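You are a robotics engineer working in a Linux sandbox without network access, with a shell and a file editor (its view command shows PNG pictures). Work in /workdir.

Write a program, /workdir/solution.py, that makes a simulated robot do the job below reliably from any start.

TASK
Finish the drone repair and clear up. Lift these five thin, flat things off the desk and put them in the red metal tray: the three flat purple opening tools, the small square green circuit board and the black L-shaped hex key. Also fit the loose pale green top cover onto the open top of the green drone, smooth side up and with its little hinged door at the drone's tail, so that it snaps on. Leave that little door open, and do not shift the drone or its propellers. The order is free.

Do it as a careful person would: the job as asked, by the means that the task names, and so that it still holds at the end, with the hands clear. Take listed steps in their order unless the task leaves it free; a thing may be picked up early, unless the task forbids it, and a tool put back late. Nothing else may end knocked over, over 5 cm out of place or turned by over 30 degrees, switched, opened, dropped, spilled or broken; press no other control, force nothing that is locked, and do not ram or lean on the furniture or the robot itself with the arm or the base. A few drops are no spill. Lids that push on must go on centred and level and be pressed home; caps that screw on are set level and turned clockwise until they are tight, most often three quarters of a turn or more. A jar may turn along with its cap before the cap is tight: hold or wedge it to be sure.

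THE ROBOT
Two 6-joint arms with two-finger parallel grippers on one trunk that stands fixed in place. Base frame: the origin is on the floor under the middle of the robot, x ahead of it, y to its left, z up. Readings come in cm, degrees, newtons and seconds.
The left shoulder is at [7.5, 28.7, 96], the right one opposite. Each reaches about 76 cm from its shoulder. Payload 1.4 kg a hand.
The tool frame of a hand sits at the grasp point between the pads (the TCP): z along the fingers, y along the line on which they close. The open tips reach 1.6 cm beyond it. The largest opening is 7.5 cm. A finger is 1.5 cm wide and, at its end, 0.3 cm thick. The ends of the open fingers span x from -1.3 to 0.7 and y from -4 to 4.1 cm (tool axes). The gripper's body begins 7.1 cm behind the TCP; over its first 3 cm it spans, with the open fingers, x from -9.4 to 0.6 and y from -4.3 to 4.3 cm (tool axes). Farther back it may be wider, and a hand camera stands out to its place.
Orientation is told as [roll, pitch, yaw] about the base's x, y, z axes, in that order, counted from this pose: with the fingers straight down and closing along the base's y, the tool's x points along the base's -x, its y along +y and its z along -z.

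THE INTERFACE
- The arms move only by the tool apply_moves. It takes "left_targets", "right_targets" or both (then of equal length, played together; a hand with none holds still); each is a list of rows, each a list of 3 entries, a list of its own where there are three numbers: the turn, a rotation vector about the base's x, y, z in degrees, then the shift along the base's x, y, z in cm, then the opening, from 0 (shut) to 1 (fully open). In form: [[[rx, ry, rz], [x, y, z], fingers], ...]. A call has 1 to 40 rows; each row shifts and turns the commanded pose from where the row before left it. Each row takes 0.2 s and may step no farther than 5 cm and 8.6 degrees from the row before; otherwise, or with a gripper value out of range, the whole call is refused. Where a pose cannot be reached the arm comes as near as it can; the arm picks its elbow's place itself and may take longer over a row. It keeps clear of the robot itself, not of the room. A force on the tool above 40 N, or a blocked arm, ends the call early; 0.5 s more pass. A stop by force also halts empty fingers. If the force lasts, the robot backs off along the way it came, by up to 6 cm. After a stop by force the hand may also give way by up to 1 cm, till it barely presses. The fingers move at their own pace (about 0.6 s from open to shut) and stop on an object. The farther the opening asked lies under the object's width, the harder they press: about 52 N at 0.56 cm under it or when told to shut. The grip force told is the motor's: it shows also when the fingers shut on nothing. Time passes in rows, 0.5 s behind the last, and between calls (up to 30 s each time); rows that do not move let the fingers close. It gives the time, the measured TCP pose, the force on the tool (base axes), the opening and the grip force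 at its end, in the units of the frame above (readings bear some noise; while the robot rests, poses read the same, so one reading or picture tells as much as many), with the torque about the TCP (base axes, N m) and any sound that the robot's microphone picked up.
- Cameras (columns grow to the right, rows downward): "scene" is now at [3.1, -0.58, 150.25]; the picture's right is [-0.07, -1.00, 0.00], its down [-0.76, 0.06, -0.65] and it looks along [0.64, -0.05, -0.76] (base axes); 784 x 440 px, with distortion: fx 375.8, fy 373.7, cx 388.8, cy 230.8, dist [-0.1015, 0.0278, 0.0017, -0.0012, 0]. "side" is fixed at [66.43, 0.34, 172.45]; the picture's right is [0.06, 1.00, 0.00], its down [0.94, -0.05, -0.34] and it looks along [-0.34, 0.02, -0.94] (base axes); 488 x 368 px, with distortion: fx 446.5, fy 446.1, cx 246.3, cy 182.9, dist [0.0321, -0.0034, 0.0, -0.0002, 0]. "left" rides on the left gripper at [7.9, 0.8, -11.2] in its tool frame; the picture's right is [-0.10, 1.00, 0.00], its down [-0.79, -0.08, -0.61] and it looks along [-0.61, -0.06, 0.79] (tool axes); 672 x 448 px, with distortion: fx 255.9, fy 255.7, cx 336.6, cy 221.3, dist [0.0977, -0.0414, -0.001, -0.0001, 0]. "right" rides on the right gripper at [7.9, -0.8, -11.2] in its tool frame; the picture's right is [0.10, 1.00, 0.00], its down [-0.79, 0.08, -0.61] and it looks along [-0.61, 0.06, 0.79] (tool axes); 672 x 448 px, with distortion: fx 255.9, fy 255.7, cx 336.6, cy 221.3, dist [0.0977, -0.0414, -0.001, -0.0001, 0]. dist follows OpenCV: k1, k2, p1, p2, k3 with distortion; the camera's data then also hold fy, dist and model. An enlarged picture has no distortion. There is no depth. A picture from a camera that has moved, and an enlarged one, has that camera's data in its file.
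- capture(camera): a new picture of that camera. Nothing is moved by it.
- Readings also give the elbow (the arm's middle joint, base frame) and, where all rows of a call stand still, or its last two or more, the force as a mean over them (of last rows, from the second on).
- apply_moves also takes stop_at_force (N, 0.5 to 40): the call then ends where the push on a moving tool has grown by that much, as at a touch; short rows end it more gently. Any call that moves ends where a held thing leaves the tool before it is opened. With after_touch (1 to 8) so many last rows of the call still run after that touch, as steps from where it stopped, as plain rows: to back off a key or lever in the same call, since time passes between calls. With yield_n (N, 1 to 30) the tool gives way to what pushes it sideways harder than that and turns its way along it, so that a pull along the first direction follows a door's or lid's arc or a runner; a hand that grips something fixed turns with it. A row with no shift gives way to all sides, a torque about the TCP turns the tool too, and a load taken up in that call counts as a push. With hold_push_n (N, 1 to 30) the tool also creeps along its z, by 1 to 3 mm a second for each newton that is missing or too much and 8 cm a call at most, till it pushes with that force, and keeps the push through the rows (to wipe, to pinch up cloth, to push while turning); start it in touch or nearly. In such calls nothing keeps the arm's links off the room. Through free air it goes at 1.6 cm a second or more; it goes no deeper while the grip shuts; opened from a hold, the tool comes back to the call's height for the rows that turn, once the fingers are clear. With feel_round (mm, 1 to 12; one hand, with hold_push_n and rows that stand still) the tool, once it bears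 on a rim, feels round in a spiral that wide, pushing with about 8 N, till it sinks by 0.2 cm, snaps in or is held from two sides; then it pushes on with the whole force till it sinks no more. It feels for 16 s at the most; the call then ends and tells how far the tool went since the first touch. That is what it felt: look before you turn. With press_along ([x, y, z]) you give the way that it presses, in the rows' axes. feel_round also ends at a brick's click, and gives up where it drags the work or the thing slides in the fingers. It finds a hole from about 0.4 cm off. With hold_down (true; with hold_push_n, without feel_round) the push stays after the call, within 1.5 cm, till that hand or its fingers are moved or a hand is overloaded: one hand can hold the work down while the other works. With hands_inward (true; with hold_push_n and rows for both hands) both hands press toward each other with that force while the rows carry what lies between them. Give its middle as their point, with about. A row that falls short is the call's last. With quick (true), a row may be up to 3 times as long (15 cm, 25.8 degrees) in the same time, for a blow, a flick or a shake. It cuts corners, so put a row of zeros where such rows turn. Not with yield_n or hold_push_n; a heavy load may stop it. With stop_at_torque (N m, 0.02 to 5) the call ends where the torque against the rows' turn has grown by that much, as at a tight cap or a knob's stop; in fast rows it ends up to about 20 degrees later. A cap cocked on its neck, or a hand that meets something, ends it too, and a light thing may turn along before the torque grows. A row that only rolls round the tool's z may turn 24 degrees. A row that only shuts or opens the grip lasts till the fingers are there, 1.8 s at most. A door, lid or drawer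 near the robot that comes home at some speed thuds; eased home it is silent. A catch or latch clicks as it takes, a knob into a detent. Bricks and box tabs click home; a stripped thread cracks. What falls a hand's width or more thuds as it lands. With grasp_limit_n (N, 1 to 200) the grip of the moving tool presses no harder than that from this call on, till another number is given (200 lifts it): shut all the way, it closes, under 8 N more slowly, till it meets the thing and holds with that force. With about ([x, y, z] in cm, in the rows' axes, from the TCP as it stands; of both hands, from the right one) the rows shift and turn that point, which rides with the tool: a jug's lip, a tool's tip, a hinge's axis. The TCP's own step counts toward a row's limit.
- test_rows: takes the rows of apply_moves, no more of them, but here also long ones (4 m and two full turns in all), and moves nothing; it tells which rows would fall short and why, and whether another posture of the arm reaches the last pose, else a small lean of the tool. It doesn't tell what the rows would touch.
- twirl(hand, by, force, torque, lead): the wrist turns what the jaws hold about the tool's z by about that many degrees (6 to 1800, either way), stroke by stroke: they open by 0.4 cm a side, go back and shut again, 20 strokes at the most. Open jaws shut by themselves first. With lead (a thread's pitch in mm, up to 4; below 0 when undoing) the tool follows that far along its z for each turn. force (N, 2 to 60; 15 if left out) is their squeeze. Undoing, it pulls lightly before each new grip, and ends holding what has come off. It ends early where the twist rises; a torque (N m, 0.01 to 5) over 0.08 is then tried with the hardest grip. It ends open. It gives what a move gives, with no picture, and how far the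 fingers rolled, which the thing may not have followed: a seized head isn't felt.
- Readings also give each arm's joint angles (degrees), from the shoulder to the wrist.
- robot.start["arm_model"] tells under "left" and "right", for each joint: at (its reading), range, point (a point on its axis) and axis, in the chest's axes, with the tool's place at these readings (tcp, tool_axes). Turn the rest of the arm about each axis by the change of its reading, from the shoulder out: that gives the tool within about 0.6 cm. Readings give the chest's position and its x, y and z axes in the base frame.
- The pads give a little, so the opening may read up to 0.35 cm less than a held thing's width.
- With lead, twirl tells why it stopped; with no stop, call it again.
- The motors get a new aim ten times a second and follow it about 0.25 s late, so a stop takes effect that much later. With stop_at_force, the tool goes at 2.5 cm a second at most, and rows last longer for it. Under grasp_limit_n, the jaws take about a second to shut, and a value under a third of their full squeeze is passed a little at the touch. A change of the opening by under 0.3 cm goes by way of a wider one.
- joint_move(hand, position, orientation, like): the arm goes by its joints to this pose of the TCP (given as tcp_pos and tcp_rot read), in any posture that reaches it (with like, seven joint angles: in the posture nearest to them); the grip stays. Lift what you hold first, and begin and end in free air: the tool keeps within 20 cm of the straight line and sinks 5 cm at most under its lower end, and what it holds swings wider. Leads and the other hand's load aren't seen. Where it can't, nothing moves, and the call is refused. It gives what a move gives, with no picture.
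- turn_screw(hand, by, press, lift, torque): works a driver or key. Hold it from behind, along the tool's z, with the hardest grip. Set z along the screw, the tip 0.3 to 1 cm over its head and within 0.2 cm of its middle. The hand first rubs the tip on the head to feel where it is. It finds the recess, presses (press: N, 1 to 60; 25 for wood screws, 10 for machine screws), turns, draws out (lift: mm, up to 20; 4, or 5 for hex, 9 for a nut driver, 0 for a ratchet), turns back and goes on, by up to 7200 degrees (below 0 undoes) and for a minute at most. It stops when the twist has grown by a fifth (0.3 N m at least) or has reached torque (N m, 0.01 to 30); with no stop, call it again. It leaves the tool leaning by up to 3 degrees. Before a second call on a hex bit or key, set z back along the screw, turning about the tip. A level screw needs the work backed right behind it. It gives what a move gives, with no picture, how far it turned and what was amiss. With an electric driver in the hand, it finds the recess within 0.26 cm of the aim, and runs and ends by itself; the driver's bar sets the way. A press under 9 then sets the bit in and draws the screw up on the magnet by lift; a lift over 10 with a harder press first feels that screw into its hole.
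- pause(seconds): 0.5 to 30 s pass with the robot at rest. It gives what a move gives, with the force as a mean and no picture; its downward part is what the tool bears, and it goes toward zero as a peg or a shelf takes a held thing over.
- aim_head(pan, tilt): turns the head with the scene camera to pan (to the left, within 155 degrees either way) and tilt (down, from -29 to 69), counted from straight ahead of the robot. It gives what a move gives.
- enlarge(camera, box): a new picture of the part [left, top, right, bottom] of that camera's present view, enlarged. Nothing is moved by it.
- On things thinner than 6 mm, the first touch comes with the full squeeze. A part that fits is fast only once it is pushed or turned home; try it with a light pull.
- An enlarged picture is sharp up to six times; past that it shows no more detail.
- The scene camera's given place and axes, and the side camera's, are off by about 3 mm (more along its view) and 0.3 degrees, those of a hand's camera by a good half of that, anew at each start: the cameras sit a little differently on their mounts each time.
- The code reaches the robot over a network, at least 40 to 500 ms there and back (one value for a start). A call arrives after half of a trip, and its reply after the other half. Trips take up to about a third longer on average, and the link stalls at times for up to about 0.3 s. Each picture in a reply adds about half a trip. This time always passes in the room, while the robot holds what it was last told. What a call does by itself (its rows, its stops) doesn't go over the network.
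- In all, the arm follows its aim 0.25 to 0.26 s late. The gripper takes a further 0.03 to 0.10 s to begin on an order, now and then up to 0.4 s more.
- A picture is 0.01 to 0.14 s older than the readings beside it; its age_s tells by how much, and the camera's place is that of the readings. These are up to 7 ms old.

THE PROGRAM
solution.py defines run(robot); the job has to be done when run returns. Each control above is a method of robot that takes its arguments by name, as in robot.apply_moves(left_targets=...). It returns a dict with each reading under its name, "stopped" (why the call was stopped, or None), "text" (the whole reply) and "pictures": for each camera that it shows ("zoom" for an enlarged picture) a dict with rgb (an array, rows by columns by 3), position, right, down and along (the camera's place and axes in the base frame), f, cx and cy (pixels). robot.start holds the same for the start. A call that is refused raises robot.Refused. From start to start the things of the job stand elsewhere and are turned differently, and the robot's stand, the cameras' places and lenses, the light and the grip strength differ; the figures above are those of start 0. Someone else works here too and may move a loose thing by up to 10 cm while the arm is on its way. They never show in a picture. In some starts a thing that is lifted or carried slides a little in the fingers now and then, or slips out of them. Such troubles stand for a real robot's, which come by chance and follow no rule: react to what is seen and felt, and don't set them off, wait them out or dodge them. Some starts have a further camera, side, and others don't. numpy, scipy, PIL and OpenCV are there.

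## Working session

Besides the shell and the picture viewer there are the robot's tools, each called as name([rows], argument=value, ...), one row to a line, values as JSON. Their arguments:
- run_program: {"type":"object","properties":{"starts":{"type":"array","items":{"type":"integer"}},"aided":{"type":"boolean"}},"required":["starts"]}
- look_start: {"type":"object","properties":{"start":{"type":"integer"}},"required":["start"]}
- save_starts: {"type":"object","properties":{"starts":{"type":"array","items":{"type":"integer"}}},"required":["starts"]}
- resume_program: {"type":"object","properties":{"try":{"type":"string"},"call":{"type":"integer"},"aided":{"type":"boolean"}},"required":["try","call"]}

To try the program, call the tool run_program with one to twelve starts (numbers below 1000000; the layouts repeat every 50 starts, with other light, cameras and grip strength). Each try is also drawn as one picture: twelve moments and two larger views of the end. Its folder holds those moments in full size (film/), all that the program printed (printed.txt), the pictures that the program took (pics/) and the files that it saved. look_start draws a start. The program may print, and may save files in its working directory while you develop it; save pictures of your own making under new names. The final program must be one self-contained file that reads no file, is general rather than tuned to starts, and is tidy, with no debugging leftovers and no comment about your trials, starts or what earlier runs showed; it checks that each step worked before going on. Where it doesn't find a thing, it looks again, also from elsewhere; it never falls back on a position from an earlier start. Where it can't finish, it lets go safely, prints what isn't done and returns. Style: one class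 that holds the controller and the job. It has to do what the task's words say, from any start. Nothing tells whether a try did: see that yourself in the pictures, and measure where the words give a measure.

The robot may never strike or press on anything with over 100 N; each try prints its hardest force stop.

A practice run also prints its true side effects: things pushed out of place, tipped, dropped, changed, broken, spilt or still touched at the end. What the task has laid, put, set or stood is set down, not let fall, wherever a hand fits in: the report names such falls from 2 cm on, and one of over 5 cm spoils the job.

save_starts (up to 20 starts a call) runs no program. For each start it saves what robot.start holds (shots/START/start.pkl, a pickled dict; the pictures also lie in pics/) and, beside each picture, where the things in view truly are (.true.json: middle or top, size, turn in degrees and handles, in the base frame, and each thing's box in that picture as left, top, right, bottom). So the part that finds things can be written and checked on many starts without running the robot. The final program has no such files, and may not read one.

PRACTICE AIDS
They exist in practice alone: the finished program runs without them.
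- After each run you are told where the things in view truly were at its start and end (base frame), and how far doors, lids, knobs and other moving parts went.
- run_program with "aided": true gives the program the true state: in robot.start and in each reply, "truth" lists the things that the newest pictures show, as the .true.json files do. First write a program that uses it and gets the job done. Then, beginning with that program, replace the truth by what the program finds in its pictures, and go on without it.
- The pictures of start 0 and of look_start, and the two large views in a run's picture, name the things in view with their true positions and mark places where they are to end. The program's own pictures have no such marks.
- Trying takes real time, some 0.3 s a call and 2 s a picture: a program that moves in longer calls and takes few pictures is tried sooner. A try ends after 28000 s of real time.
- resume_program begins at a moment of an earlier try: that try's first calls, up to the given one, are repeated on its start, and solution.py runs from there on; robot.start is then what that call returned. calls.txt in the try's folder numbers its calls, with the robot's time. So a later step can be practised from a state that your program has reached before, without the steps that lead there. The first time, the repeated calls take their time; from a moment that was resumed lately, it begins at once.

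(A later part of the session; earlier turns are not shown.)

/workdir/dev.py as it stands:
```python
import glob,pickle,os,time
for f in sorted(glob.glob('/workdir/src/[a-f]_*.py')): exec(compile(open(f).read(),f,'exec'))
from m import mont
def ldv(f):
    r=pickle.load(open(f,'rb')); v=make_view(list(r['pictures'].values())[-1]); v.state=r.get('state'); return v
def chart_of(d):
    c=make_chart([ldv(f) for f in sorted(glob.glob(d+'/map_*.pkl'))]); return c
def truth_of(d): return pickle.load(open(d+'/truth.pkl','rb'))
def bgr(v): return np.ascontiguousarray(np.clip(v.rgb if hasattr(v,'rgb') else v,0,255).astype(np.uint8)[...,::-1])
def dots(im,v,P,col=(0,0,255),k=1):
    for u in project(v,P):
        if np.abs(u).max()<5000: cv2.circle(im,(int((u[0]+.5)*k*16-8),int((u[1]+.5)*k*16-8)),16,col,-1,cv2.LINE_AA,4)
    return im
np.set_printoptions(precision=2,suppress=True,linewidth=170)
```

```bash
cd /workdir
cat t11.py sv.py; ls shots | head -50 | tr '\n' ' '; ls shots/* | head -12; ls runs/033_start20 | head -20 | tr '\n' ' '
```

```text
import sys,time,os; os.environ['OMP_NUM_THREADS']=os.environ['OPENBLAS_NUM_THREADS']='1'
exec(open('/workdir/solution.py').read())
from sv import lv
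for i in sys.argv[1:]:
    st=pickle.load(open(f'/workdir/shots/{i}/start.pkl','rb'))
    s=X(SimpleNamespace(start=st)); s.note=lambda *a: print('  ',*[fmt(x) for x in a]) if a[0]=='plan' and (a[1]=='cover' or a[3].shift is not None or a[3].total>7.5 or a[2]=='left') else None
    def survey():
        s.chart=lv(f'/workdir/tmp/chart{i}.v'); s.chart.hidden=cv2.dilate(np.uint8(~s.chart.seen), np.ones((5, 5))); s.edge,s.clutter=study_desk(s.chart)
    s.survey=survey
    t=time.time(); s.take_stock(); print(i,'stock %.1f s'%(time.time()-t),len(s.loose),'edge %.1f'%s.edge); t=time.time()
    while s.loose:
        name=s.next_thing(); s.failures[name]=9
        try:
            p=s.plan(name)
            for _ in range(3):
              if p.shift is not None:
                s.loose[name]=pose(p.shift)@s.loose[name]; p=s.plan(name)
            if p.shift is None and name!='cover': s.stowed[name]=inverse(s.tray)@p.end@p.hold
        except RuntimeError as e: print('  ',e)
        s.loose.pop(name)
    print('   plan %.1f s'%(time.time()-t))
from dev import *
import sys
def lv(f):
    v=pickle.load(open(f,'rb')); v.rgb=v.rgb.astype(np.float32); v.on_red=False; return v
if __name__=='__main__':
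    ims=[]
    for f in sys.argv[3:]:
        im=bgr(lv(f)); cv2.putText(im,os.path.basename(f),(3,14),0,0.5,(0,255,255)); ims.append(im)
    mont(ims,int(sys.argv[1]),'tmp/m.png',float(sys.argv[2]))
0 1 10 11 12 13 14 15 16 17 18 19 2 20 21 22 23 24 25 26 27 28 29 3 30 31 32 33 34 35 36 37 38 39 4 5 6 7 8 9 shots/0:
pics
start.pkl

shots/1:
pics
start.pkl

shots/10:
pics
start.pkl

calls.txt chart00.v chart40.v chart41.v chart42.v chart43.v chart44.v chart45.v film film.png l01.v l02.v l03.v l04.v l05.v l06.v l07.v l08.v l09.v l10.v 
```

```bash
cd /workdir && ls && wc -l src/*.py && ls tmp/chart* && ls runs | tail -20
```

```text
__pycache__
base.py
base2.py
dev.py
ed.py
fitm.py
geo.py
kin.py
lst.py
m.py
mk.sh
mont.py
pics
refit.py
runs
shots
sm.py
solution.py
src
start0
sv.py
t1.py
t10.py
t11.py
t12.py
t13.py
t14.py
t15.py
t16.py
t17.py
t18.py
t19.py
t2.py
t20.py
t21.py
t22.py
t23.py
t24.py
t25.py
t26.py
t27.py
t28.py
t29.py
t3.py
t30.py
t31.py
t32.py
t33.py
t34.py
t35.py
t36.py
t37.py
t38.py
t39.py
t4.py
t5.py
t6.py
t7.py
t8.py
t9.py
tmp
vis.py
x1.py
x10.py
x11.py
x12.py
x13.py
x14.py
x15.py
x16.py
x2.py
x3.py
x4.py
x5.py
x6.py
x7.py
x8.py
x9.py
xbase.py
xdbg.py
zv.py
   83 src/a_head.py
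  143 src/b_cam.py
  228 src/c_shapes.py
   89 src/d_things.py
   90 src/e_arm.py
  238 src/f_plan.py
  642 src/g_job.py
 1513 total
tmp/chart0.v
tmp/chart1.v
tmp/chart10.v
tmp/chart11.v
tmp/chart12.v
tmp/chart13.v
tmp/chart14.v
tmp/chart15.v
tmp/chart16.v
tmp/chart17.v
tmp/chart18.v
tmp/chart19.v
tmp/chart2.v
tmp/chart21.v
tmp/chart3.v
tmp/chart4.v
tmp/chart5.v
tmp/chart6.v
tmp/chart7.v
tmp/chart8.v
tmp/chart9.v
030_start59
030_start66
030_start67
030_start69
031_start59
031_start66
031_start69
032_start55
032_start59
032_start60
032_start66
032_start69
033_start20
033_start22
033_start23
033_start24
033_start25
033_start26
033_start27
033_start28
```

```bash
cd /workdir && cat src/e_arm.py src/f_plan.py
```

```text
# ---------------------------------------------------------------- arms

LEAST_BEND = 52                                            # of the elbow; a straighter arm is unsteady


def make_arm(start, hand):
    model, chest = start["arm_model"][hand], np.array(start["chest position"])
    axes = np.array(model["axis"], float)
    used = np.linalg.norm(axes, axis=1) > 0.5
    tool = Rotation.from_matrix(np.array(model["tool_axes"]).T).as_matrix()
    ranges = np.array(model["range"], float)[used]
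    ranges[2, 0] = LEAST_BEND - 12
    return SimpleNamespace(used=used, at=np.array(model["at"])[used], range=ranges,
                           points=np.array(model["point"])[used] + chest, tool=pose(model["tcp"] + chest, tool),
                           axes=axes[used] / np.linalg.norm(axes[used], axis=1, keepdims=True))


def forward(arm, joints):
    """Tool poses for rows of joint angles, and each joint's axis and a point on it."""
    joints = np.atleast_2d(joints)
    frame, axes, points = np.tile(np.eye(4), (len(joints), 1, 1)), [], []
    for angles, at, axis, point in zip(joints.T, arm.at, arm.axes, arm.points):
        axes.append(frame[:, :3, :3] @ axis)
        points.append(frame[:, :3, :3] @ point + frame[:, :3, 3])
        link = np.tile(np.eye(4), (len(joints), 1, 1))
        link[:, :3, :3] = Rotation.from_rotvec((angles - at)[:, None] * axis, degrees=True).as_matrix()
        link[:, :3, 3] = point - link[:, :3, :3] @ point
        frame = frame @ link
    return frame @ arm.tool, np.stack(axes, 1), np.stack(points, 1)


def solve(arm, goals, near=None, margin=3.0, lever=20):
    """Joint angles for tool poses, and which of them are within reach. Turns count as arcs of the lever."""
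    goals = np.reshape(goals, (-1, 4, 4))
    low, high = (arm.range + (margin, -margin)).T
    if near is None:
        bearing = np.degrees(np.arctan2(goals[:, 1, 3] - arm.points[0, 1], goals[:, 0, 3] - arm.points[0, 0]))
        yaw = np.degrees(np.arctan2(-goals[:, 0, 1], goals[:, 1, 1]))
        joints = np.tile([0, 45, 75, 50, 90, 0.0], (len(goals), 1))
        joints[:, 0] = arm.axes[0, 2] * bearing
        joints[:, 5] = np.clip(-arm.axes[0, 2] * wrap(yaw - bearing), -110, 110)
    else:
        joints = near + np.zeros((len(goals), 6))
    misses, busy = np.full(len(goals), np.inf), np.arange(len(goals))
    for count in range(30):
        tools, axes, points = forward(arm, joints[busy])
        turn = Rotation.from_matrix(goals[busy, :3, :3] @ tools[:, :3, :3].transpose(0, 2, 1)).as_rotvec()
        error = np.c_[goals[busy, :3, 3] - tools[:, :3, 3], lever * turn]
        rates = np.concatenate([np.cross(axes, tools[:, None, :3, 3] - points), lever * axes], 2)
        for _ in range(2):                                 # the second time without joints that stand at a stop
            step = np.linalg.solve(rates @ rates.transpose(0, 2, 1) + np.eye(6), rates @ error[..., None])[..., 0]
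            rates[np.where(step > 0, joints[busy] >= high, joints[busy] <= low)] = 0
        joints[busy] = np.clip(joints[busy] + np.degrees(step).clip(-20, 20), low, high)
        miss = np.linalg.norm(error, axis=1)
        gaining = (miss > 0.003) & ((count < 6) | (miss < 0.97 * misses[busy]))
        misses[busy] = miss
        busy = busy[gaining]
        if not len(busy):
            break
    return joints, misses < 0.05


def calibrated(arm, sightings):
    """The arm with its joints' zeros set to fit pairs of read angles and true tool poses."""
    joints = np.array([angles for angles, _ in sightings])
    truth = np.array([tool for _, tool in sightings])

    def misses(offsets):
        tools = forward(arm, joints + offsets)[0]
        turns = turn_vector(truth[:, :3, :3] @ tools[:, :3, :3].transpose(0, 2, 1))
        return np.r_[(truth - tools)[:, :3, 3].ravel(), 0.3 * turns.ravel(), 0.2 * offsets]

    return changed(arm, at=arm.at - least_squares(misses, np.zeros(6)).x)


def route(arm, start, goal, pace):
    """Joint angles that take the tool along a straight line at about so many cm a row, leaning it if need be."""
    end = solve(arm, goal, margin=0.5)[0][0]
    first = forward(arm, start)[0][0]
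    step = difference(goal, first)
    count = int(np.ceil(max(np.linalg.norm(step[:3]) / pace, np.abs(end - start).max() / 6))) + 1
    shares = np.sin(np.r_[0.3, 1:count + 1][:, None] / count * np.pi / 2)
    joints = start + shares * (end - start)
    tools = forward(arm, joints)[0]
    tools[:, :3, 3] = first[:3, 3] + shares * step[:3]
    joints = solve(arm, tools, joints, 0.5, 6)[0]
    if np.linalg.norm((forward(arm, joints)[0] - tools)[:, :3, 3], axis=1).max() > 1:
        raise RuntimeError("the way leads out of the arm's reach")
    return joints

# ---------------------------------------------------------------- the gripper and the room it has

FULL_OPENING = 7.5
TIP = 1.6                                                  # from the TCP to the ends of the fingers
MARGINS = (0.1, 0.25, 0.45, 0.7, 1.1)                      # the grades in which room is measured
RELIEF_CELL = 0.1
DESK_FACE = 1.0                                            # how much of the desk's front face the map shows
WRIST = np.r_[slab((-9.4, 0.6), (-5.5, 5.5), (-7.1, -7.1), 1.5), slab((6.2, 9.6), (-3, 3), (-9.9, -9.9), 1.5),
              slab((11, 11), (-3, 3), (-11.7, -11.7), 1.5)]


def finger_points(shut, opening, swell=0.0):
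    """What the finger on the tool's +y sweeps between two openings."""
    slices = []
    for up in (-swell, 0.4, 0.9, 1.5, 2.1, 2.8, 3.5, 4.3, 5.2, 6.2, 7.4, 8.7):
        outside = opening / 2 + np.interp(up, (0, 2.5, 4.5, 6.8), (0.3, 0.7, 1.5, 2.6))
        slices.append(slab((-0.5 - up - swell, 0.6 + swell), (shut / 2 - swell, outside + swell), (TIP - up, TIP - up),
                           0.45 + up / 8))
    return np.vstack(slices)


def gripper_points(shut, opening):
    finger = finger_points(shut, opening)
    return np.r_[finger, finger * (1, -1, 1), WRIST]


def gripper_solids(tool, opening):
    """Convex parts of the gripper, a little swollen, as its camera sees them."""
    finger = finger_points(opening, opening, 0.2)
    parts = [finger[finger[:, 2] > -2], finger[finger[:, 2] < -1]]
    parts += [part * (1, -1, 1) for part in parts] + [slab((-9.4, 1.2), (-6, 6), (-13, -6.8), 3)]
    return [apply(tool, part) for part in parts]


def tool_pose(point, heading, tilt=0.0, skew=0.0):
    """The tool with its fingertips at a point: tilted about the pinch, camera side down, and skewed across it."""
    turn = euler("ZYX", (heading, -tilt, skew)) @ DOWN
    return pose(point - turn @ (np.clip(tilt / 30, -0.45, 0.45), 0, TIP), turn)


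def cells_of(points):
    """Row and column of points in a relief."""
    cells = np.round((MAP_CORNER - points[..., :2]) / RELIEF_CELL).astype(int)
    return cells[..., 0].clip(0, MAP_SHAPE[0] // 2 - 1), cells[..., 1].clip(0, MAP_SHAPE[1] // 2 - 1)


def disc(radius):
    return cv2.getStructuringElement(cv2.MORPH_ELLIPSE, (2 * round(radius / RELIEF_CELL) + 1,) * 2)


def relief_of(points, radius):
    """A map of heights above the desk, from the points that stand there."""
    relief = np.zeros((MAP_SHAPE[0] // 2, MAP_SHAPE[1] // 2), np.float32)
    cells, reach = cells_of(points), round(radius / RELIEF_CELL)
    np.maximum.at(relief, cells, points[:, 2] - DESK)
    box = tuple(slice(max(0, index.min() - reach), index.max() + reach + 1) for index in cells)
    relief[box] = cv2.dilate(relief[box], disc(radius))
    return relief


def drone_relief(drone, body=True):
    blades = np.array(DRONE_BLADES)
    middles = blades + np.diff(blades, axis=1) * [[0.1], [-0.25]]
    parts = [(trace(blades, 0.1)[0], 0.4, 0.2), (trace(middles, 0.1)[0], 0.75, 0.2),
             (trace(DRONE_MOTORS, 0.1)[0], 1.0, 0.6), (trace(DRONE_ARMS, 0.1)[0], 0.6, 0.4)]
    if body:
        parts += [(trace(DRONE_RIM, 0.1)[0], 0.5, 0.1), (slab((-5.8, 6.2), (-1.5, 1.5), (4, 4)), 1.2, 1.0)]
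    return np.max([relief_of(apply(raised(drone, above), points), radius) for points, radius, above in parts], 0)


def tray_walls(tray):
    x, y = TRAY_HALF
    spans = [((-x, x), (side * y,) * 2) for side in (-1, 1)] + [((side * x,) * 2, (-y, y)) for side in (-1, 1)]
    return [apply(tray, np.r_[slab(xs, ys, (0.3, 0.3), 0.1), slab(xs, ys, (TRAY_HEIGHT,) * 2, 0.1)]) for xs, ys in spans]


def inside_tray(view, tray):
    """The view with all blanked out but the inside of the tray."""
    opening = hiding(changed(view, hidden=None), [apply(tray, slab((-6, 6), (-4.8, 4.8), (TRAY_HEIGHT,) * 2, 2))])
    return changed(view, hidden=view.hidden | (1 - opening.hidden), on_red=True)


def outside_tray(view, tray):
    return hiding(view, [apply(tray, slab((-6.4, 6.4), (-5.2, 5.2), (0, TRAY_HEIGHT), 4))])


def in_tray(tray, points):
    return (np.abs(apply(inverse(tray), points)[..., :2]) < TRAY_HALF).all(-1)


def study_desk(chart):
    """The x of the desk's front edge, and a relief of the large things that stand at the back."""
    masks = colours(chart.rgb[::2, ::2])
    edge = MAP_CORNER[0] - RELIEF_CELL * np.flatnonzero(masks["wood"][:, 60:-60].mean(1) > 0.4).max() + DESK_FACE
    relief = np.zeros(masks["wood"].shape, np.float32)
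    for colour, height in (("blue", 0.6), ("grey", 2.6)):
        solid = cv2.morphologyEx(masks[colour].astype(np.uint8), cv2.MORPH_CLOSE, disc(0.3))
        relief[cv2.morphologyEx(solid, cv2.MORPH_OPEN, disc(3.0)) > 0] = height
    relief[cells_of(np.array([edge + 3, 0]))[0]:] = 0
    return edge, relief


def ceilings(relief, margins=MARGINS):
    """For each margin, the heights that a point must stay above to keep it."""
    grown = [cv2.dilate(relief, disc(margin)) for margin in margins]
    return [np.where(heights > 0, DESK + heights + margin, -np.inf) for heights, margin in zip(grown, margins)]


def carried(poses, points):
    poses = np.asarray(poses)
    return points @ poses[:, :3, :3].transpose(0, 2, 1) + poses[:, None, :3, 3]


def room(levels, poses, points):
    """For each pose, the widest margin that its points keep; 0 where they would touch."""
    places = carried(poses, points)
    cells = cells_of(places)
    return np.max([margin * (places[..., 2] > level[cells]).all(1) for margin, level in zip(MARGINS, levels)], 0)


def tightness(margin):
    return np.where(margin > 0, 0.5 / np.maximum(margin, 0.1), np.inf)


# ---------------------------------------------------------------- planning

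HOVER = 4.8                                                # height for looking and for carrying
TILTS = (-15, 0, 10, 20, 30)


def heading_of(place, direction):
    along = place[:3, :3] @ euler("z", direction)[:, 0]
    return np.degrees(np.arctan2(along[1], along[0]))


def within_reach(arm, tools):
    """Which poses the arm reaches, and can also rise from."""
    joints, good = solve(arm, tools)
    if good.any():
        joints, risen = solve(arm, raised(tools[good], HOVER), joints[good])
        good[good] = risen & (joints[:, 2] > LEAST_BEND)
    return good


def over(arm, point):
    """The most upright pose in which an arm reaches a point with its fingertips."""
    bearing = np.degrees(np.arctan2(*(point - arm.points[0])[1::-1]))
    tools = np.array([tool_pose(point, bearing, tilt) for tilt in (0, 10, 20, 30, 40)])
    return tools[np.r_[within_reach(arm, tools)[:-1], True].argmax()]


def repeats(hold, tried):
    return sum(distance(hold, earlier) < 0.7 for earlier in tried)


def pinch_options(name, place, arm, levels, edge, tried):
    """Ways to pinch a thing where it lies, the best first; holds that were tried before come later."""
    thing, options = THINGS[name], []
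    pinches = [(0.2 * rank, pinch, 0) for rank, pinch in enumerate(thing.pinches)]
    if thing.pinches[0][3] < 1:                            # the closing fingers can swing a rod into line
        pinches += [(2.0, thing.pinches[0], swing) for swing in (45, -45)]
    for effort, (x, y, direction, width), swing in pinches:
        point = np.r_[apply(place, (x, y, 0))[:2], max(place[2, 3], DESK)]
        swung = pose(point, euler("z", swing)) @ pose(-point) @ place
        if swing and not room(levels, [swung], thing.body)[0]:
            continue
        skews = {0} if swing else {0, thing.skew, -thing.skew}
        ways = list(product(heading_of(swung, direction) + np.array([0, 180]), TILTS, skews))
        lead = (thing.height / 4, 0, 0)                    # the fingers widen away from the camera
        tools = np.array([tool_pose(point - euler("z", way[0]) @ lead, *way) for way in ways])
        reached = within_reach(arm, tools)
        for slack in (1.8, 1.1):
            opening = width + slack + 2.2 * bool(swing)
            tips = carried(tools, np.array([(0, side * opening / 2, TIP) for side in (-1, 1)]))
            overhang = np.clip(edge + 0.5 - tips[..., 0], 0, 1)
            overhang[tips[..., 2] > tips[:, ::-1, 2] + 0.1] *= 0.3     # the higher finger cannot catch on the edge
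            costs = (effort + 0.9 / slack + tightness(room(levels, tools, gripper_points(width, opening)))
                     + 6 * overhang.sum(1) + [(tilt / 25) ** 2 + 0.8 * bool(skew) for _, tilt, skew in ways])
            options += [SimpleNamespace(cost=cost + repeats(inverse(tool) @ swung, tried), tool=tool,
                                        hold=inverse(tool) @ swung, width=width, opening=opening, shift=None)
                        for cost, tool, good in zip(costs, tools, reached) if good and cost < 8]
    return sorted(options, key=lambda option: option.cost)


def slide_options(name, place, arm, relief, edge, tried):
    """Ways to draw a thing into the open with the fingertips pressed on it, the best first."""
    thing, levels = THINGS[name], ceilings(relief)
    gaps = RELIEF_CELL * cv2.distanceTransform(np.uint8(relief == 0), cv2.DIST_L2, 5)
    body = apply(place, thing.body)
    x, y, direction, width = thing.pinches[0]
    point = apply(place, (x, y, 0)) + (0, 0, thing.height)
    shifts = [euler("z", angle) @ (length, 0, 0) for angle in range(0, 360, 20) for length in (2.5, 4, 6, 9)]

    def trouble(shift):
        crowding = [np.mean(np.exp(-gaps[cells_of(body + share * shift)] / 0.6)) for share in (0, 0.2, 0.4, 0.7, 1)]
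        end = body + shift
        return (30 * max(crowding) + 10 * np.mean(crowding) + max(0, 3.5 - gaps[cells_of(end)].min())
                + 0.5 * max(0, np.linalg.norm((point + shift - arm.points[0])[:2]) - 45)
                + 2 * max(0, edge + 1.5 - end[:, 0].min()) + 0.1 * np.linalg.norm(shift))

    ways = list(product(range(0, 360, 30), (*TILTS, 40)))
    tools = np.array([tool_pose(point, heading_of(place, direction) + turn, tilt) for turn, tilt in ways])
    apart = [turn in (90, 270) or turn in (0, 180) and width > 2.5 for turn, _ in ways]
    openings = np.where(apart, 1.5 if width > 2.5 else 2.2, 0.3)   # tips apart along the thing keep it from turning
    awkward = [(tilt / 25) ** 2 + 2 * repeats(inverse(tool) @ place, tried) for tool, (_, tilt) in zip(tools, ways)]
    awkward = np.where(within_reach(arm, tools), awkward + (openings < 1), np.inf)
    for shift in sorted(shifts, key=trouble)[:16]:
        costs = np.where(within_reach(arm, pose(shift) @ tools), awkward, np.inf)
        for opening in set(openings):
            chosen, points = openings == opening, gripper_points(opening, opening)
            costs[chosen] += tightness(np.min([room(levels, pose(share * shift) @ tools[chosen], points)
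                                               for share in (0, 0.3, 0.6, 1)], 0))
        if costs.min() < 8:
            tool = tools[costs.argmin()]
            yield SimpleNamespace(tool=tool, hold=inverse(tool) @ place, opening=openings[costs.argmin()], shift=shift)


def berths_in(tray, arm, headings=range(0, 360, 15), step=1.0):
    """The poses with the fingertips on the tray's floor that the arm reaches."""
    points = apply(tray, slab((-3.5, 3.5), (-2.5, 2.5), (TRAY_FLOOR, TRAY_FLOOR), step))
    upright = np.array([tool_pose(np.zeros(3), heading, tilt) for heading in headings for tilt in (*TILTS, 40)])
    tools = np.concatenate([pose(point) @ upright for point in points])
    return tools[within_reach(arm, tools)]


def best_berth(name, hold, berths, costs, tray, levels, pile):
    """The cost and the tool pose at which to let go of a thing that is held in a given way."""
    points = np.r_[apply(hold, THINGS[name].body), [(0, 0, TIP)]]
    places = carried(berths, points)
    below = pile[cells_of(places)]
    lifts = (DESK + TRAY_FLOOR + below - places[..., 2]).max(1)
    lean = np.degrees(np.arccos(np.abs((berths @ hold)[:, 2, 2]).clip(0, 1)))
    tools = berths.copy()
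    tools[:, 2, 3] += lifts
    costs = costs + tightness(room(levels, tools, points)) + (lean / 15) ** 2 + 3 * below.mean(1) + below.max(1)
    costs[(lean > 24) | ~in_tray(tray, places).all(1)] = np.inf
    return (costs.min(), tools[costs.argmin()]) if len(costs) else (np.inf, None)
```

```bash
cd /workdir && sed -n 1,330p src/g_job.py
```

```text
# ---------------------------------------------------------------- the job

PLAY = np.array([0.23, 0.8, 0.45, 0.27, 0.26, 0.33])       # how far friction lets each joint trail
PARK = {"left": pose((20, 47, 100), DOWN), "right": pose((20, -47, 100), DOWN)}
SEAT = pose((0.86, -0.03, 3.33), euler("xyz", (-1.2, -2.4, -0.2)))     # of the cover on the drone
PRESS = 1.3                                                # how far the fingertips aim below what they rest on
RELEASE = 0.8                                              # how much the fingers open to let go
TRIES = 6


class DroneRepair:
    """Drives the two arms and does the job. A step that fails raises RuntimeError and is tried anew."""

    def __init__(self, robot):
        self.robot = robot
        self.state = robot.start
        self.models = {hand: make_arm(robot.start, hand) for hand in PARK}     # as the readings have them
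        self.arms = dict(self.models)                          # as the cameras have them
        self.sightings = {hand: [] for hand in PARK}
        self.error = {hand: np.zeros(6) for hand in PARK}      # what the arms above leave unexplained
        self.lag = {hand: np.zeros(6) for hand in PARK}        # commanded less read joint angles
        self.gain = {}                                         # of the hands' cameras
        self.opening = {hand: FULL_OPENING for hand in PARK}
        self.held = None                                       # hand, name, width, and hold: its pose in the tool frame
        self.chart = self.edge = self.clutter = self.drone = self.tray = None
        self.loose = {}                                        # poses of the things still to move
        self.homes = {}                                        # where each last lay on the desk
        self.holds = {name: [] for name in THINGS}             # how the hands have taken hold of each so far
        self.stowed = {}                                       # poses in the tray's frame
        self.snapped = False                                   # the cover was heard to snap on
        self.seated = False                                    # and was seen in its place
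        self.failures = dict.fromkeys(THINGS, 0)

    def note(self, *a):
        pass

    # ------------------------------------------------------------ moving

    def ask(self, control, **arguments):
        reply = getattr(self.robot, control)(**arguments)
        for sound in re.findall("snap|pop", str(reply.get("heard"))):
            self.snapped = sound == "snap"
        return reply

    def reading(self, hand):
        return pose(self.state[hand + "_tcp_pos"], euler("xyz", self.state[hand + "_tcp_rot"]) @ DOWN)

    def joints(self, hand):
        model = self.models[hand]
        return solve(model, self.reading(hand), np.array(self.state[hand + "_joint angles"])[model.used], -30)[0][0]

    def tool(self, hand):
        return nudged(forward(self.arms[hand], self.joints(hand))[0][0], self.error[hand])

    def width(self, hand):
        return self.state[hand + "_grip_width"]

    def send(self, hand, poses, **options):
        """Shift the commanded pose by the steps between some poses."""
        rows = []
        for before, after in zip(poses, poses[1:]):
            step = difference(after, before)
            count = max(1, int(np.ceil(max(np.linalg.norm(step[:3]) / 4.9, np.linalg.norm(step[3:]) / 8.4))))
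            rows += [[(step[3:] / count).tolist(), (step[:3] / count).tolist(), self.opening[hand] / FULL_OPENING]] * count
        for first in range(0, len(rows), 40):
            self.state = self.ask("apply_moves", **{hand + "_targets": rows[first:first + 40]}, **options)
            if self.state["stopped"]:
                self.lag[hand] = np.zeros(6)
                if "left the tool" in self.state["stopped"]:
                    self.held = None
                raise RuntimeError(f"the {hand} arm {self.state['stopped']}")

    def follow(self, hand, path, touch=False):
        """Run through rows of joint angles, leading each joint by as much as it trails."""
        start, lag = self.joints(hand), self.lag[hand]
        commands, reached = [start + lag], start
        for joints in path:
            moving = np.abs(joints - reached) > 0.06
            lag = np.where(moving, np.sign(joints - reached) * PLAY, lag)
            reached = np.where(moving, joints, reached)
            commands.append(reached + lag)
        self.send(hand, forward(self.models[hand], np.array(commands))[0])
        end = self.joints(hand)
        trailing = commands[-1] - end
        free = np.where(np.abs(end - start) > 3 * PLAY, lag, trailing.clip(-1.3 * PLAY, 1.3 * PLAY))
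        self.lag[hand] = trailing if touch else free

    def route_to(self, hand, goal, pace):
        return route(self.arms[hand], self.joints(hand), nudged(goal, -self.error[hand]), pace)

    def line(self, hand, goal, pace=2.5, touch=False):
        self.follow(hand, self.route_to(hand, goal, pace), touch)
        if np.linalg.norm(difference(goal, self.tool(hand))[:3]) > 3:
            raise RuntimeError(f"the {hand} hand has fallen short")

    def settle(self, hand, goal, tolerance=0.1):
        for _ in range(3):
            self.line(hand, goal, 1.0)
            if distance(goal, self.tool(hand)) < tolerance:
                break

    def lower(self, hand, goal, height):
        """Line up over a pose, then sink to a height above it."""
        above = raised(goal, max(self.tool(hand)[2, 3] - goal[2, 3], height))
        if np.linalg.norm(difference(above, self.tool(hand))) > 0.3:
            self.line(hand, above)
        self.settle(hand, raised(goal, height), 0.15)

    def shove(self, hand, shift):
        """Shift the command itself, for a hand that bears on something and does not follow freely."""
        command = pose(shift) @ forward(self.models[hand], self.joints(hand) + self.lag[hand])[0][0]
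        self.send(hand, [pose(share * shift) for share in np.linspace(0, 1, 3 + int(1.5 * np.linalg.norm(shift)))])
        self.lag[hand] = solve(self.models[hand], command, self.joints(hand), -30)[0][0] - self.joints(hand)

    def drag(self, hand, shift):
        """Move along the desk, keeping up the push on it. Gives how far the hand went."""
        start, done = self.tool(hand)[:3, 3], np.zeros(3)
        for _ in range(3):
            if (shift - done) @ shift > 0.4 * np.linalg.norm(shift):
                self.shove(hand, shift - done)
                done = (self.tool(hand)[:3, 3] - start) * (1, 1, 0)
        return done

    def rise(self, hand, height):
        self.line(hand, raised(self.tool(hand), height), 1.5)

    def travel(self, hand, goal):
        """Move to a pose, or as far above it as it takes to pass over all that is on the way."""
        self.park("left" if hand == "right" else "right")
        if not self.sightings[hand]:
            self.line(hand, raised(goal, DESK + 11 - goal[2, 3]), 3.5)
            self.look(hand)
        points = gripper_points(self.width(hand), max(self.width(hand), self.opening[hand]))
        if self.held:
            points = np.r_[points, apply(self.held.hold, THINGS[self.held.name].body)]
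        ceiling = np.maximum(ceilings(self.relief(), [1.1])[0], DESK + 1.5)
        tools = forward(self.arms[hand], self.route_to(hand, goal, 1.0))[0]
        places = carried([nudged(tool, self.error[hand]) for tool in tools], points)
        level = (tools[:, 2, 3] + self.error[hand][2] + (ceiling[cells_of(places)] - places[..., 2]).max(1)).max()
        for _ in range(2):
            if level > self.tool(hand)[2, 3] + 0.3:
                self.rise(hand, level - self.tool(hand)[2, 3])
        if level > self.tool(hand)[2, 3] + 0.9:
            raise RuntimeError(f"the {hand} hand does not get high enough")
        self.line(hand, raised(goal, max(0, level - goal[2, 3])), 2.5 if self.held else 3.5)

    def park(self, hand):
        if distance(PARK[hand], self.tool(hand)) > 8:
            if self.tool(hand)[2, 3] < DESK + 9:
                self.rise(hand, DESK + 9.5 - self.tool(hand)[2, 3])
            self.opening[hand] = FULL_OPENING
            self.line(hand, PARK[hand], 4)

    def grip(self, hand, opening, **options):
        self.opening[hand] = float(np.clip(opening, 0, FULL_OPENING))
        self.send(hand, [np.eye(4)] * 2, **options)

    # ------------------------------------------------------------ looking

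    def picture(self, camera):
        return make_view(self.ask("capture", camera=camera)["pictures"][camera])

    def survey(self):
        """Map the desk with the head camera."""
        for hand in PARK:
            self.park(hand)
        self.state = self.ask("aim_head", pan=0, tilt=58)
        whole, tiles = self.picture("scene"), []
        for span, middle in product(((25, 48), (46, 72)), (-41, -14, 14, 41)):
            pixels = project(whole, [(x, middle + side, DESK) for x in span for side in (-15, 15)])
            pixels = pixels.clip(0, whole.rgb.shape[1::-1])
            box = [int(value) for value in (*pixels.min(0), *pixels.max(0))]
            tiles.append(make_view(self.ask("enlarge", camera="scene", box=box)["pictures"]["zoom"]))
        self.chart = make_chart(tiles)
        self.edge, self.clutter = study_desk(self.chart)
        depths = MAP_CORNER[0] - MAP_CELL * np.arange(MAP_SHAPE[0]) - self.edge
        self.chart.hidden[(depths < -3) | (depths > 31)] = 1   # off the desk, or out of reach

    def look(self, hand):
        """Take a picture with a hand, and learn from it where the hand truly is."""
        for stride in (32, 20):
            view = self.picture(hand)
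            mount = inverse(self.reading(hand)) @ view.pose
            view.pose = self.tool(hand) @ mount
            found = locate(view, self.chart, stride)
            if found:
                view.pose, self.gain[hand] = found
                tool, joints = view.pose @ inverse(mount), self.joints(hand)
                self.sightings[hand].append((joints, tool))
                self.arms[hand] = calibrated(self.models[hand], self.sightings[hand])
                self.error[hand] = difference(tool, forward(self.arms[hand], joints)[0][0])
                break
            self.note('UNLOCATED', stride)
            self.state = self.ask("pause", seconds=1)
        if not self.sightings[hand]:
            raise RuntimeError(f"the {hand} camera does not recognise the desk")
        view.rgb *= self.gain[hand]
        return hiding(view, gripper_solids(self.tool(hand), self.width(hand)))

    def without_others(self, view, name):
        """The view with the other flat things blanked out, so that none is taken for this one."""
        places = {**self.loose, **{other: self.tray @ place for other, place in self.stowed.items()}}
        return hiding(view, [apply(raised(place, height), THINGS[other].body * 1.05)
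                             for other, place in places.items() if other not in (name, "cover") for height in (0, 0.4)])

    def spot(self, hand, name):
        """Find a loose thing afresh with the hand that hovers over it. Gives how far off it was."""
        view, expected = self.without_others(self.look(hand), name), self.loose[name]
        place, score = fit_thing(name, view, expected)
        if score < 0.7:
            other = find_thing(name, outside_tray(view, self.tray), expected[:3, 3], 17, expected[2, 3] - DESK)
            place, score = other if other[1] > max(score + 0.1, 0.7) else (place, score)
        self.note('spot', name, score, place)
        if score < 0.55:
            raise RuntimeError(f"the {name} is no longer where it was")
        self.loose[name] = place
        return np.linalg.norm(apply(place, THINGS[name].body) - apply(expected, THINGS[name].body), axis=1).max()

    def check_hold(self):
        """Look at the thing in the hand, and note how it lies in the fingers."""
        held = self.held
        view, tool = self.look(held.hand), self.tool(held.hand)
        if self.width(held.hand) < max(0.12, held.width - 0.7):
            raise RuntimeError(f"the {held.name} has slipped")
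        alone = view if held.name == "cover" else self.without_others(view, held.name)
        place, score = fit_thing(held.name, alone, tool @ held.hold)
        if score < 0.5:
            slips = [pose((along, 0, 0), euler("y", droop)) for along in (-0.8, 0, 0.8) for droop in (-10, 0, 10)]
            fits = [fit_thing(held.name, alone, tool @ slip @ held.hold) for slip in slips]
            place, score = better((place, score), *[fit for fit in fits if fit[1] > score + 0.2])
        self.note('hold', held.name, score, inverse(tool @ held.hold) @ place)
        if score > (0.4 if held.name == "cover" else 0.6):
            held.hold = inverse(tool) @ place
        elif held.name == "cover":
            raise RuntimeError("the cover is not seen in the fingers")
        return view

    def missing(self):
        return [name for name in THINGS if name not in self.stowed and not (name == "cover" and self.seated)]

    def find_on_desk(self, name, view, centres, radius):
        """The best match for a thing outside the tray; the cover may also lie on the drone."""
        view = self.without_others(outside_tray(view, self.tray), name)
        if name == "cover":
            place, score = find_cover(view, self.drone[:3, 3], 14, SEAT[2, 3]) if self.holds[name] else (None, 0)
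            fit = place, 1.3 * score                           # its edge shows less against the drone
        else:
            view, fit = hiding(view, [apply(self.drone, slab((-6, 7), (-3, 3), (1, 3.5), 2))]), (None, 0)
        for centre in centres:
            if fit[1] < 0.8:
                fit = better(fit, find_thing(name, view, centre, radius))
        return fit

    def take_stock(self):
        """Find the tray, the drone and whatever is still to be moved."""
        self.survey()
        self.tray = self.find_large("tray", find_tray, "right", 0)
        if self.holds["cover"]:                                # by now it may hide the drone's rim
            self.drone = better((self.drone, 0.55), find_drone(self.chart, (47, 15), 32))[0]
        else:
            self.drone = self.find_large("drone", find_drone, "left", 15)
        self.loose = {}
        areas = {name: [(49, 22), (49, -24)][::1 if name == "cover" else -1] for name in self.missing()}
        fits = {name: self.find_on_desk(name, self.chart, areas[name], 33) for name in areas}
        for name in sorted(fits, key=lambda name: -fits[name][1]):
            place, score = fits[name]
            if score > 0.65 and any(distance(flat_pose(*place[:2, 3], 0), flat_pose(*other[:2, 3], 0)) < 4
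                                    for other in self.loose.values()):
                place, score = self.find_on_desk(name, self.chart, areas[name], 33)
            self.note('stock', name, score, place)
            if score > (0.55 if name == "cover" else 0.65):
                self.loose[name] = place

    def find_large(self, name, finder, hand, middle):
        """Find the tray or the drone on the map or, failing that, with a hand high above the desk."""
        place, score = finder(self.chart, (47, middle), 32)
        for point in (place[:3, 3], (42, middle, DESK), (52, middle, DESK)):
            if score < 0.55:
                self.line(hand, over(self.arms[hand], np.add(point, (0, 0, 14))), 3.5)
                place, score = finder(self.look(hand), point, 20)
        self.note('stock', name, score, place)
        if score < 0.55:
            raise RuntimeError(f"the {name} is not in sight")
        self.park(hand)
        return place

    def search(self, name):
        """Look with the hands for a thing that the head does not see: in the tray, then along the desk."""
        points = [self.tray[:3, 3]] + [np.array([47, y, DESK]) for y in (-20, 20, -38, 38)]
        for point, turn in product(points, (0, -70, 70)):
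            hand = "right" if point[1] < 10 else "left"
            goal = nudged(over(self.arms[hand], point + (0, 0, 7)), np.r_[np.zeros(5), turn])
            if not solve(self.arms[hand], goal)[1][0]:
                continue
            self.opening[hand] = FULL_OPENING
            self.travel(hand, goal)
            view = self.look(hand)
            place, score = self.find_on_desk(name, view, [point], 18)
            self.note('search', name, score, place)
            if score > 0.6:
                self.loose[name] = place
                return
            if name != "cover" and self.seen_in_tray(name, view):
                return
        raise RuntimeError(f"the {name} is nowhere to be seen")

    def seen_in_tray(self, name, view, expected=None):
        """Whether the view shows a thing in the tray; if so, it counts as stowed."""
        view, level = inside_tray(view, self.tray), TRAY_FLOOR + self.pile().max() / 2
        place, score = (None, 0) if expected is None else fit_thing(name, view, laid_flat(expected, DESK + level))
        if score < 0.5:
            place, score = better((place, score), find_thing(name, view, self.tray[:3, 3], 9, level))
        self.note('in tray', name, score, place if expected is None else inverse(expected) @ place)
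        if score > (0.5 if expected is None else 0.35) and in_tray(self.tray, place[:3, 3]):
            self.stowed[name] = inverse(self.tray) @ place
        return name in self.stowed

    def relief(self, without=None, body=True):
        """The heights of all that stands on the desk."""
        things = [relief_of(apply(raised(place, THINGS[name].height), THINGS[name].body * (1, 1, 0.4)), 0.3)
                  for name, place in self.loose.items() if name != without]
        walls = relief_of(np.vstack(tray_walls(self.tray)), 0.2)
        return np.max([self.clutter, drone_relief(self.drone, body), walls, *things], 0)

    def pile(self):
        """The heights of what lies in the tray."""
        pile = np.zeros_like(self.clutter)
        for name, place in self.stowed.items():
```

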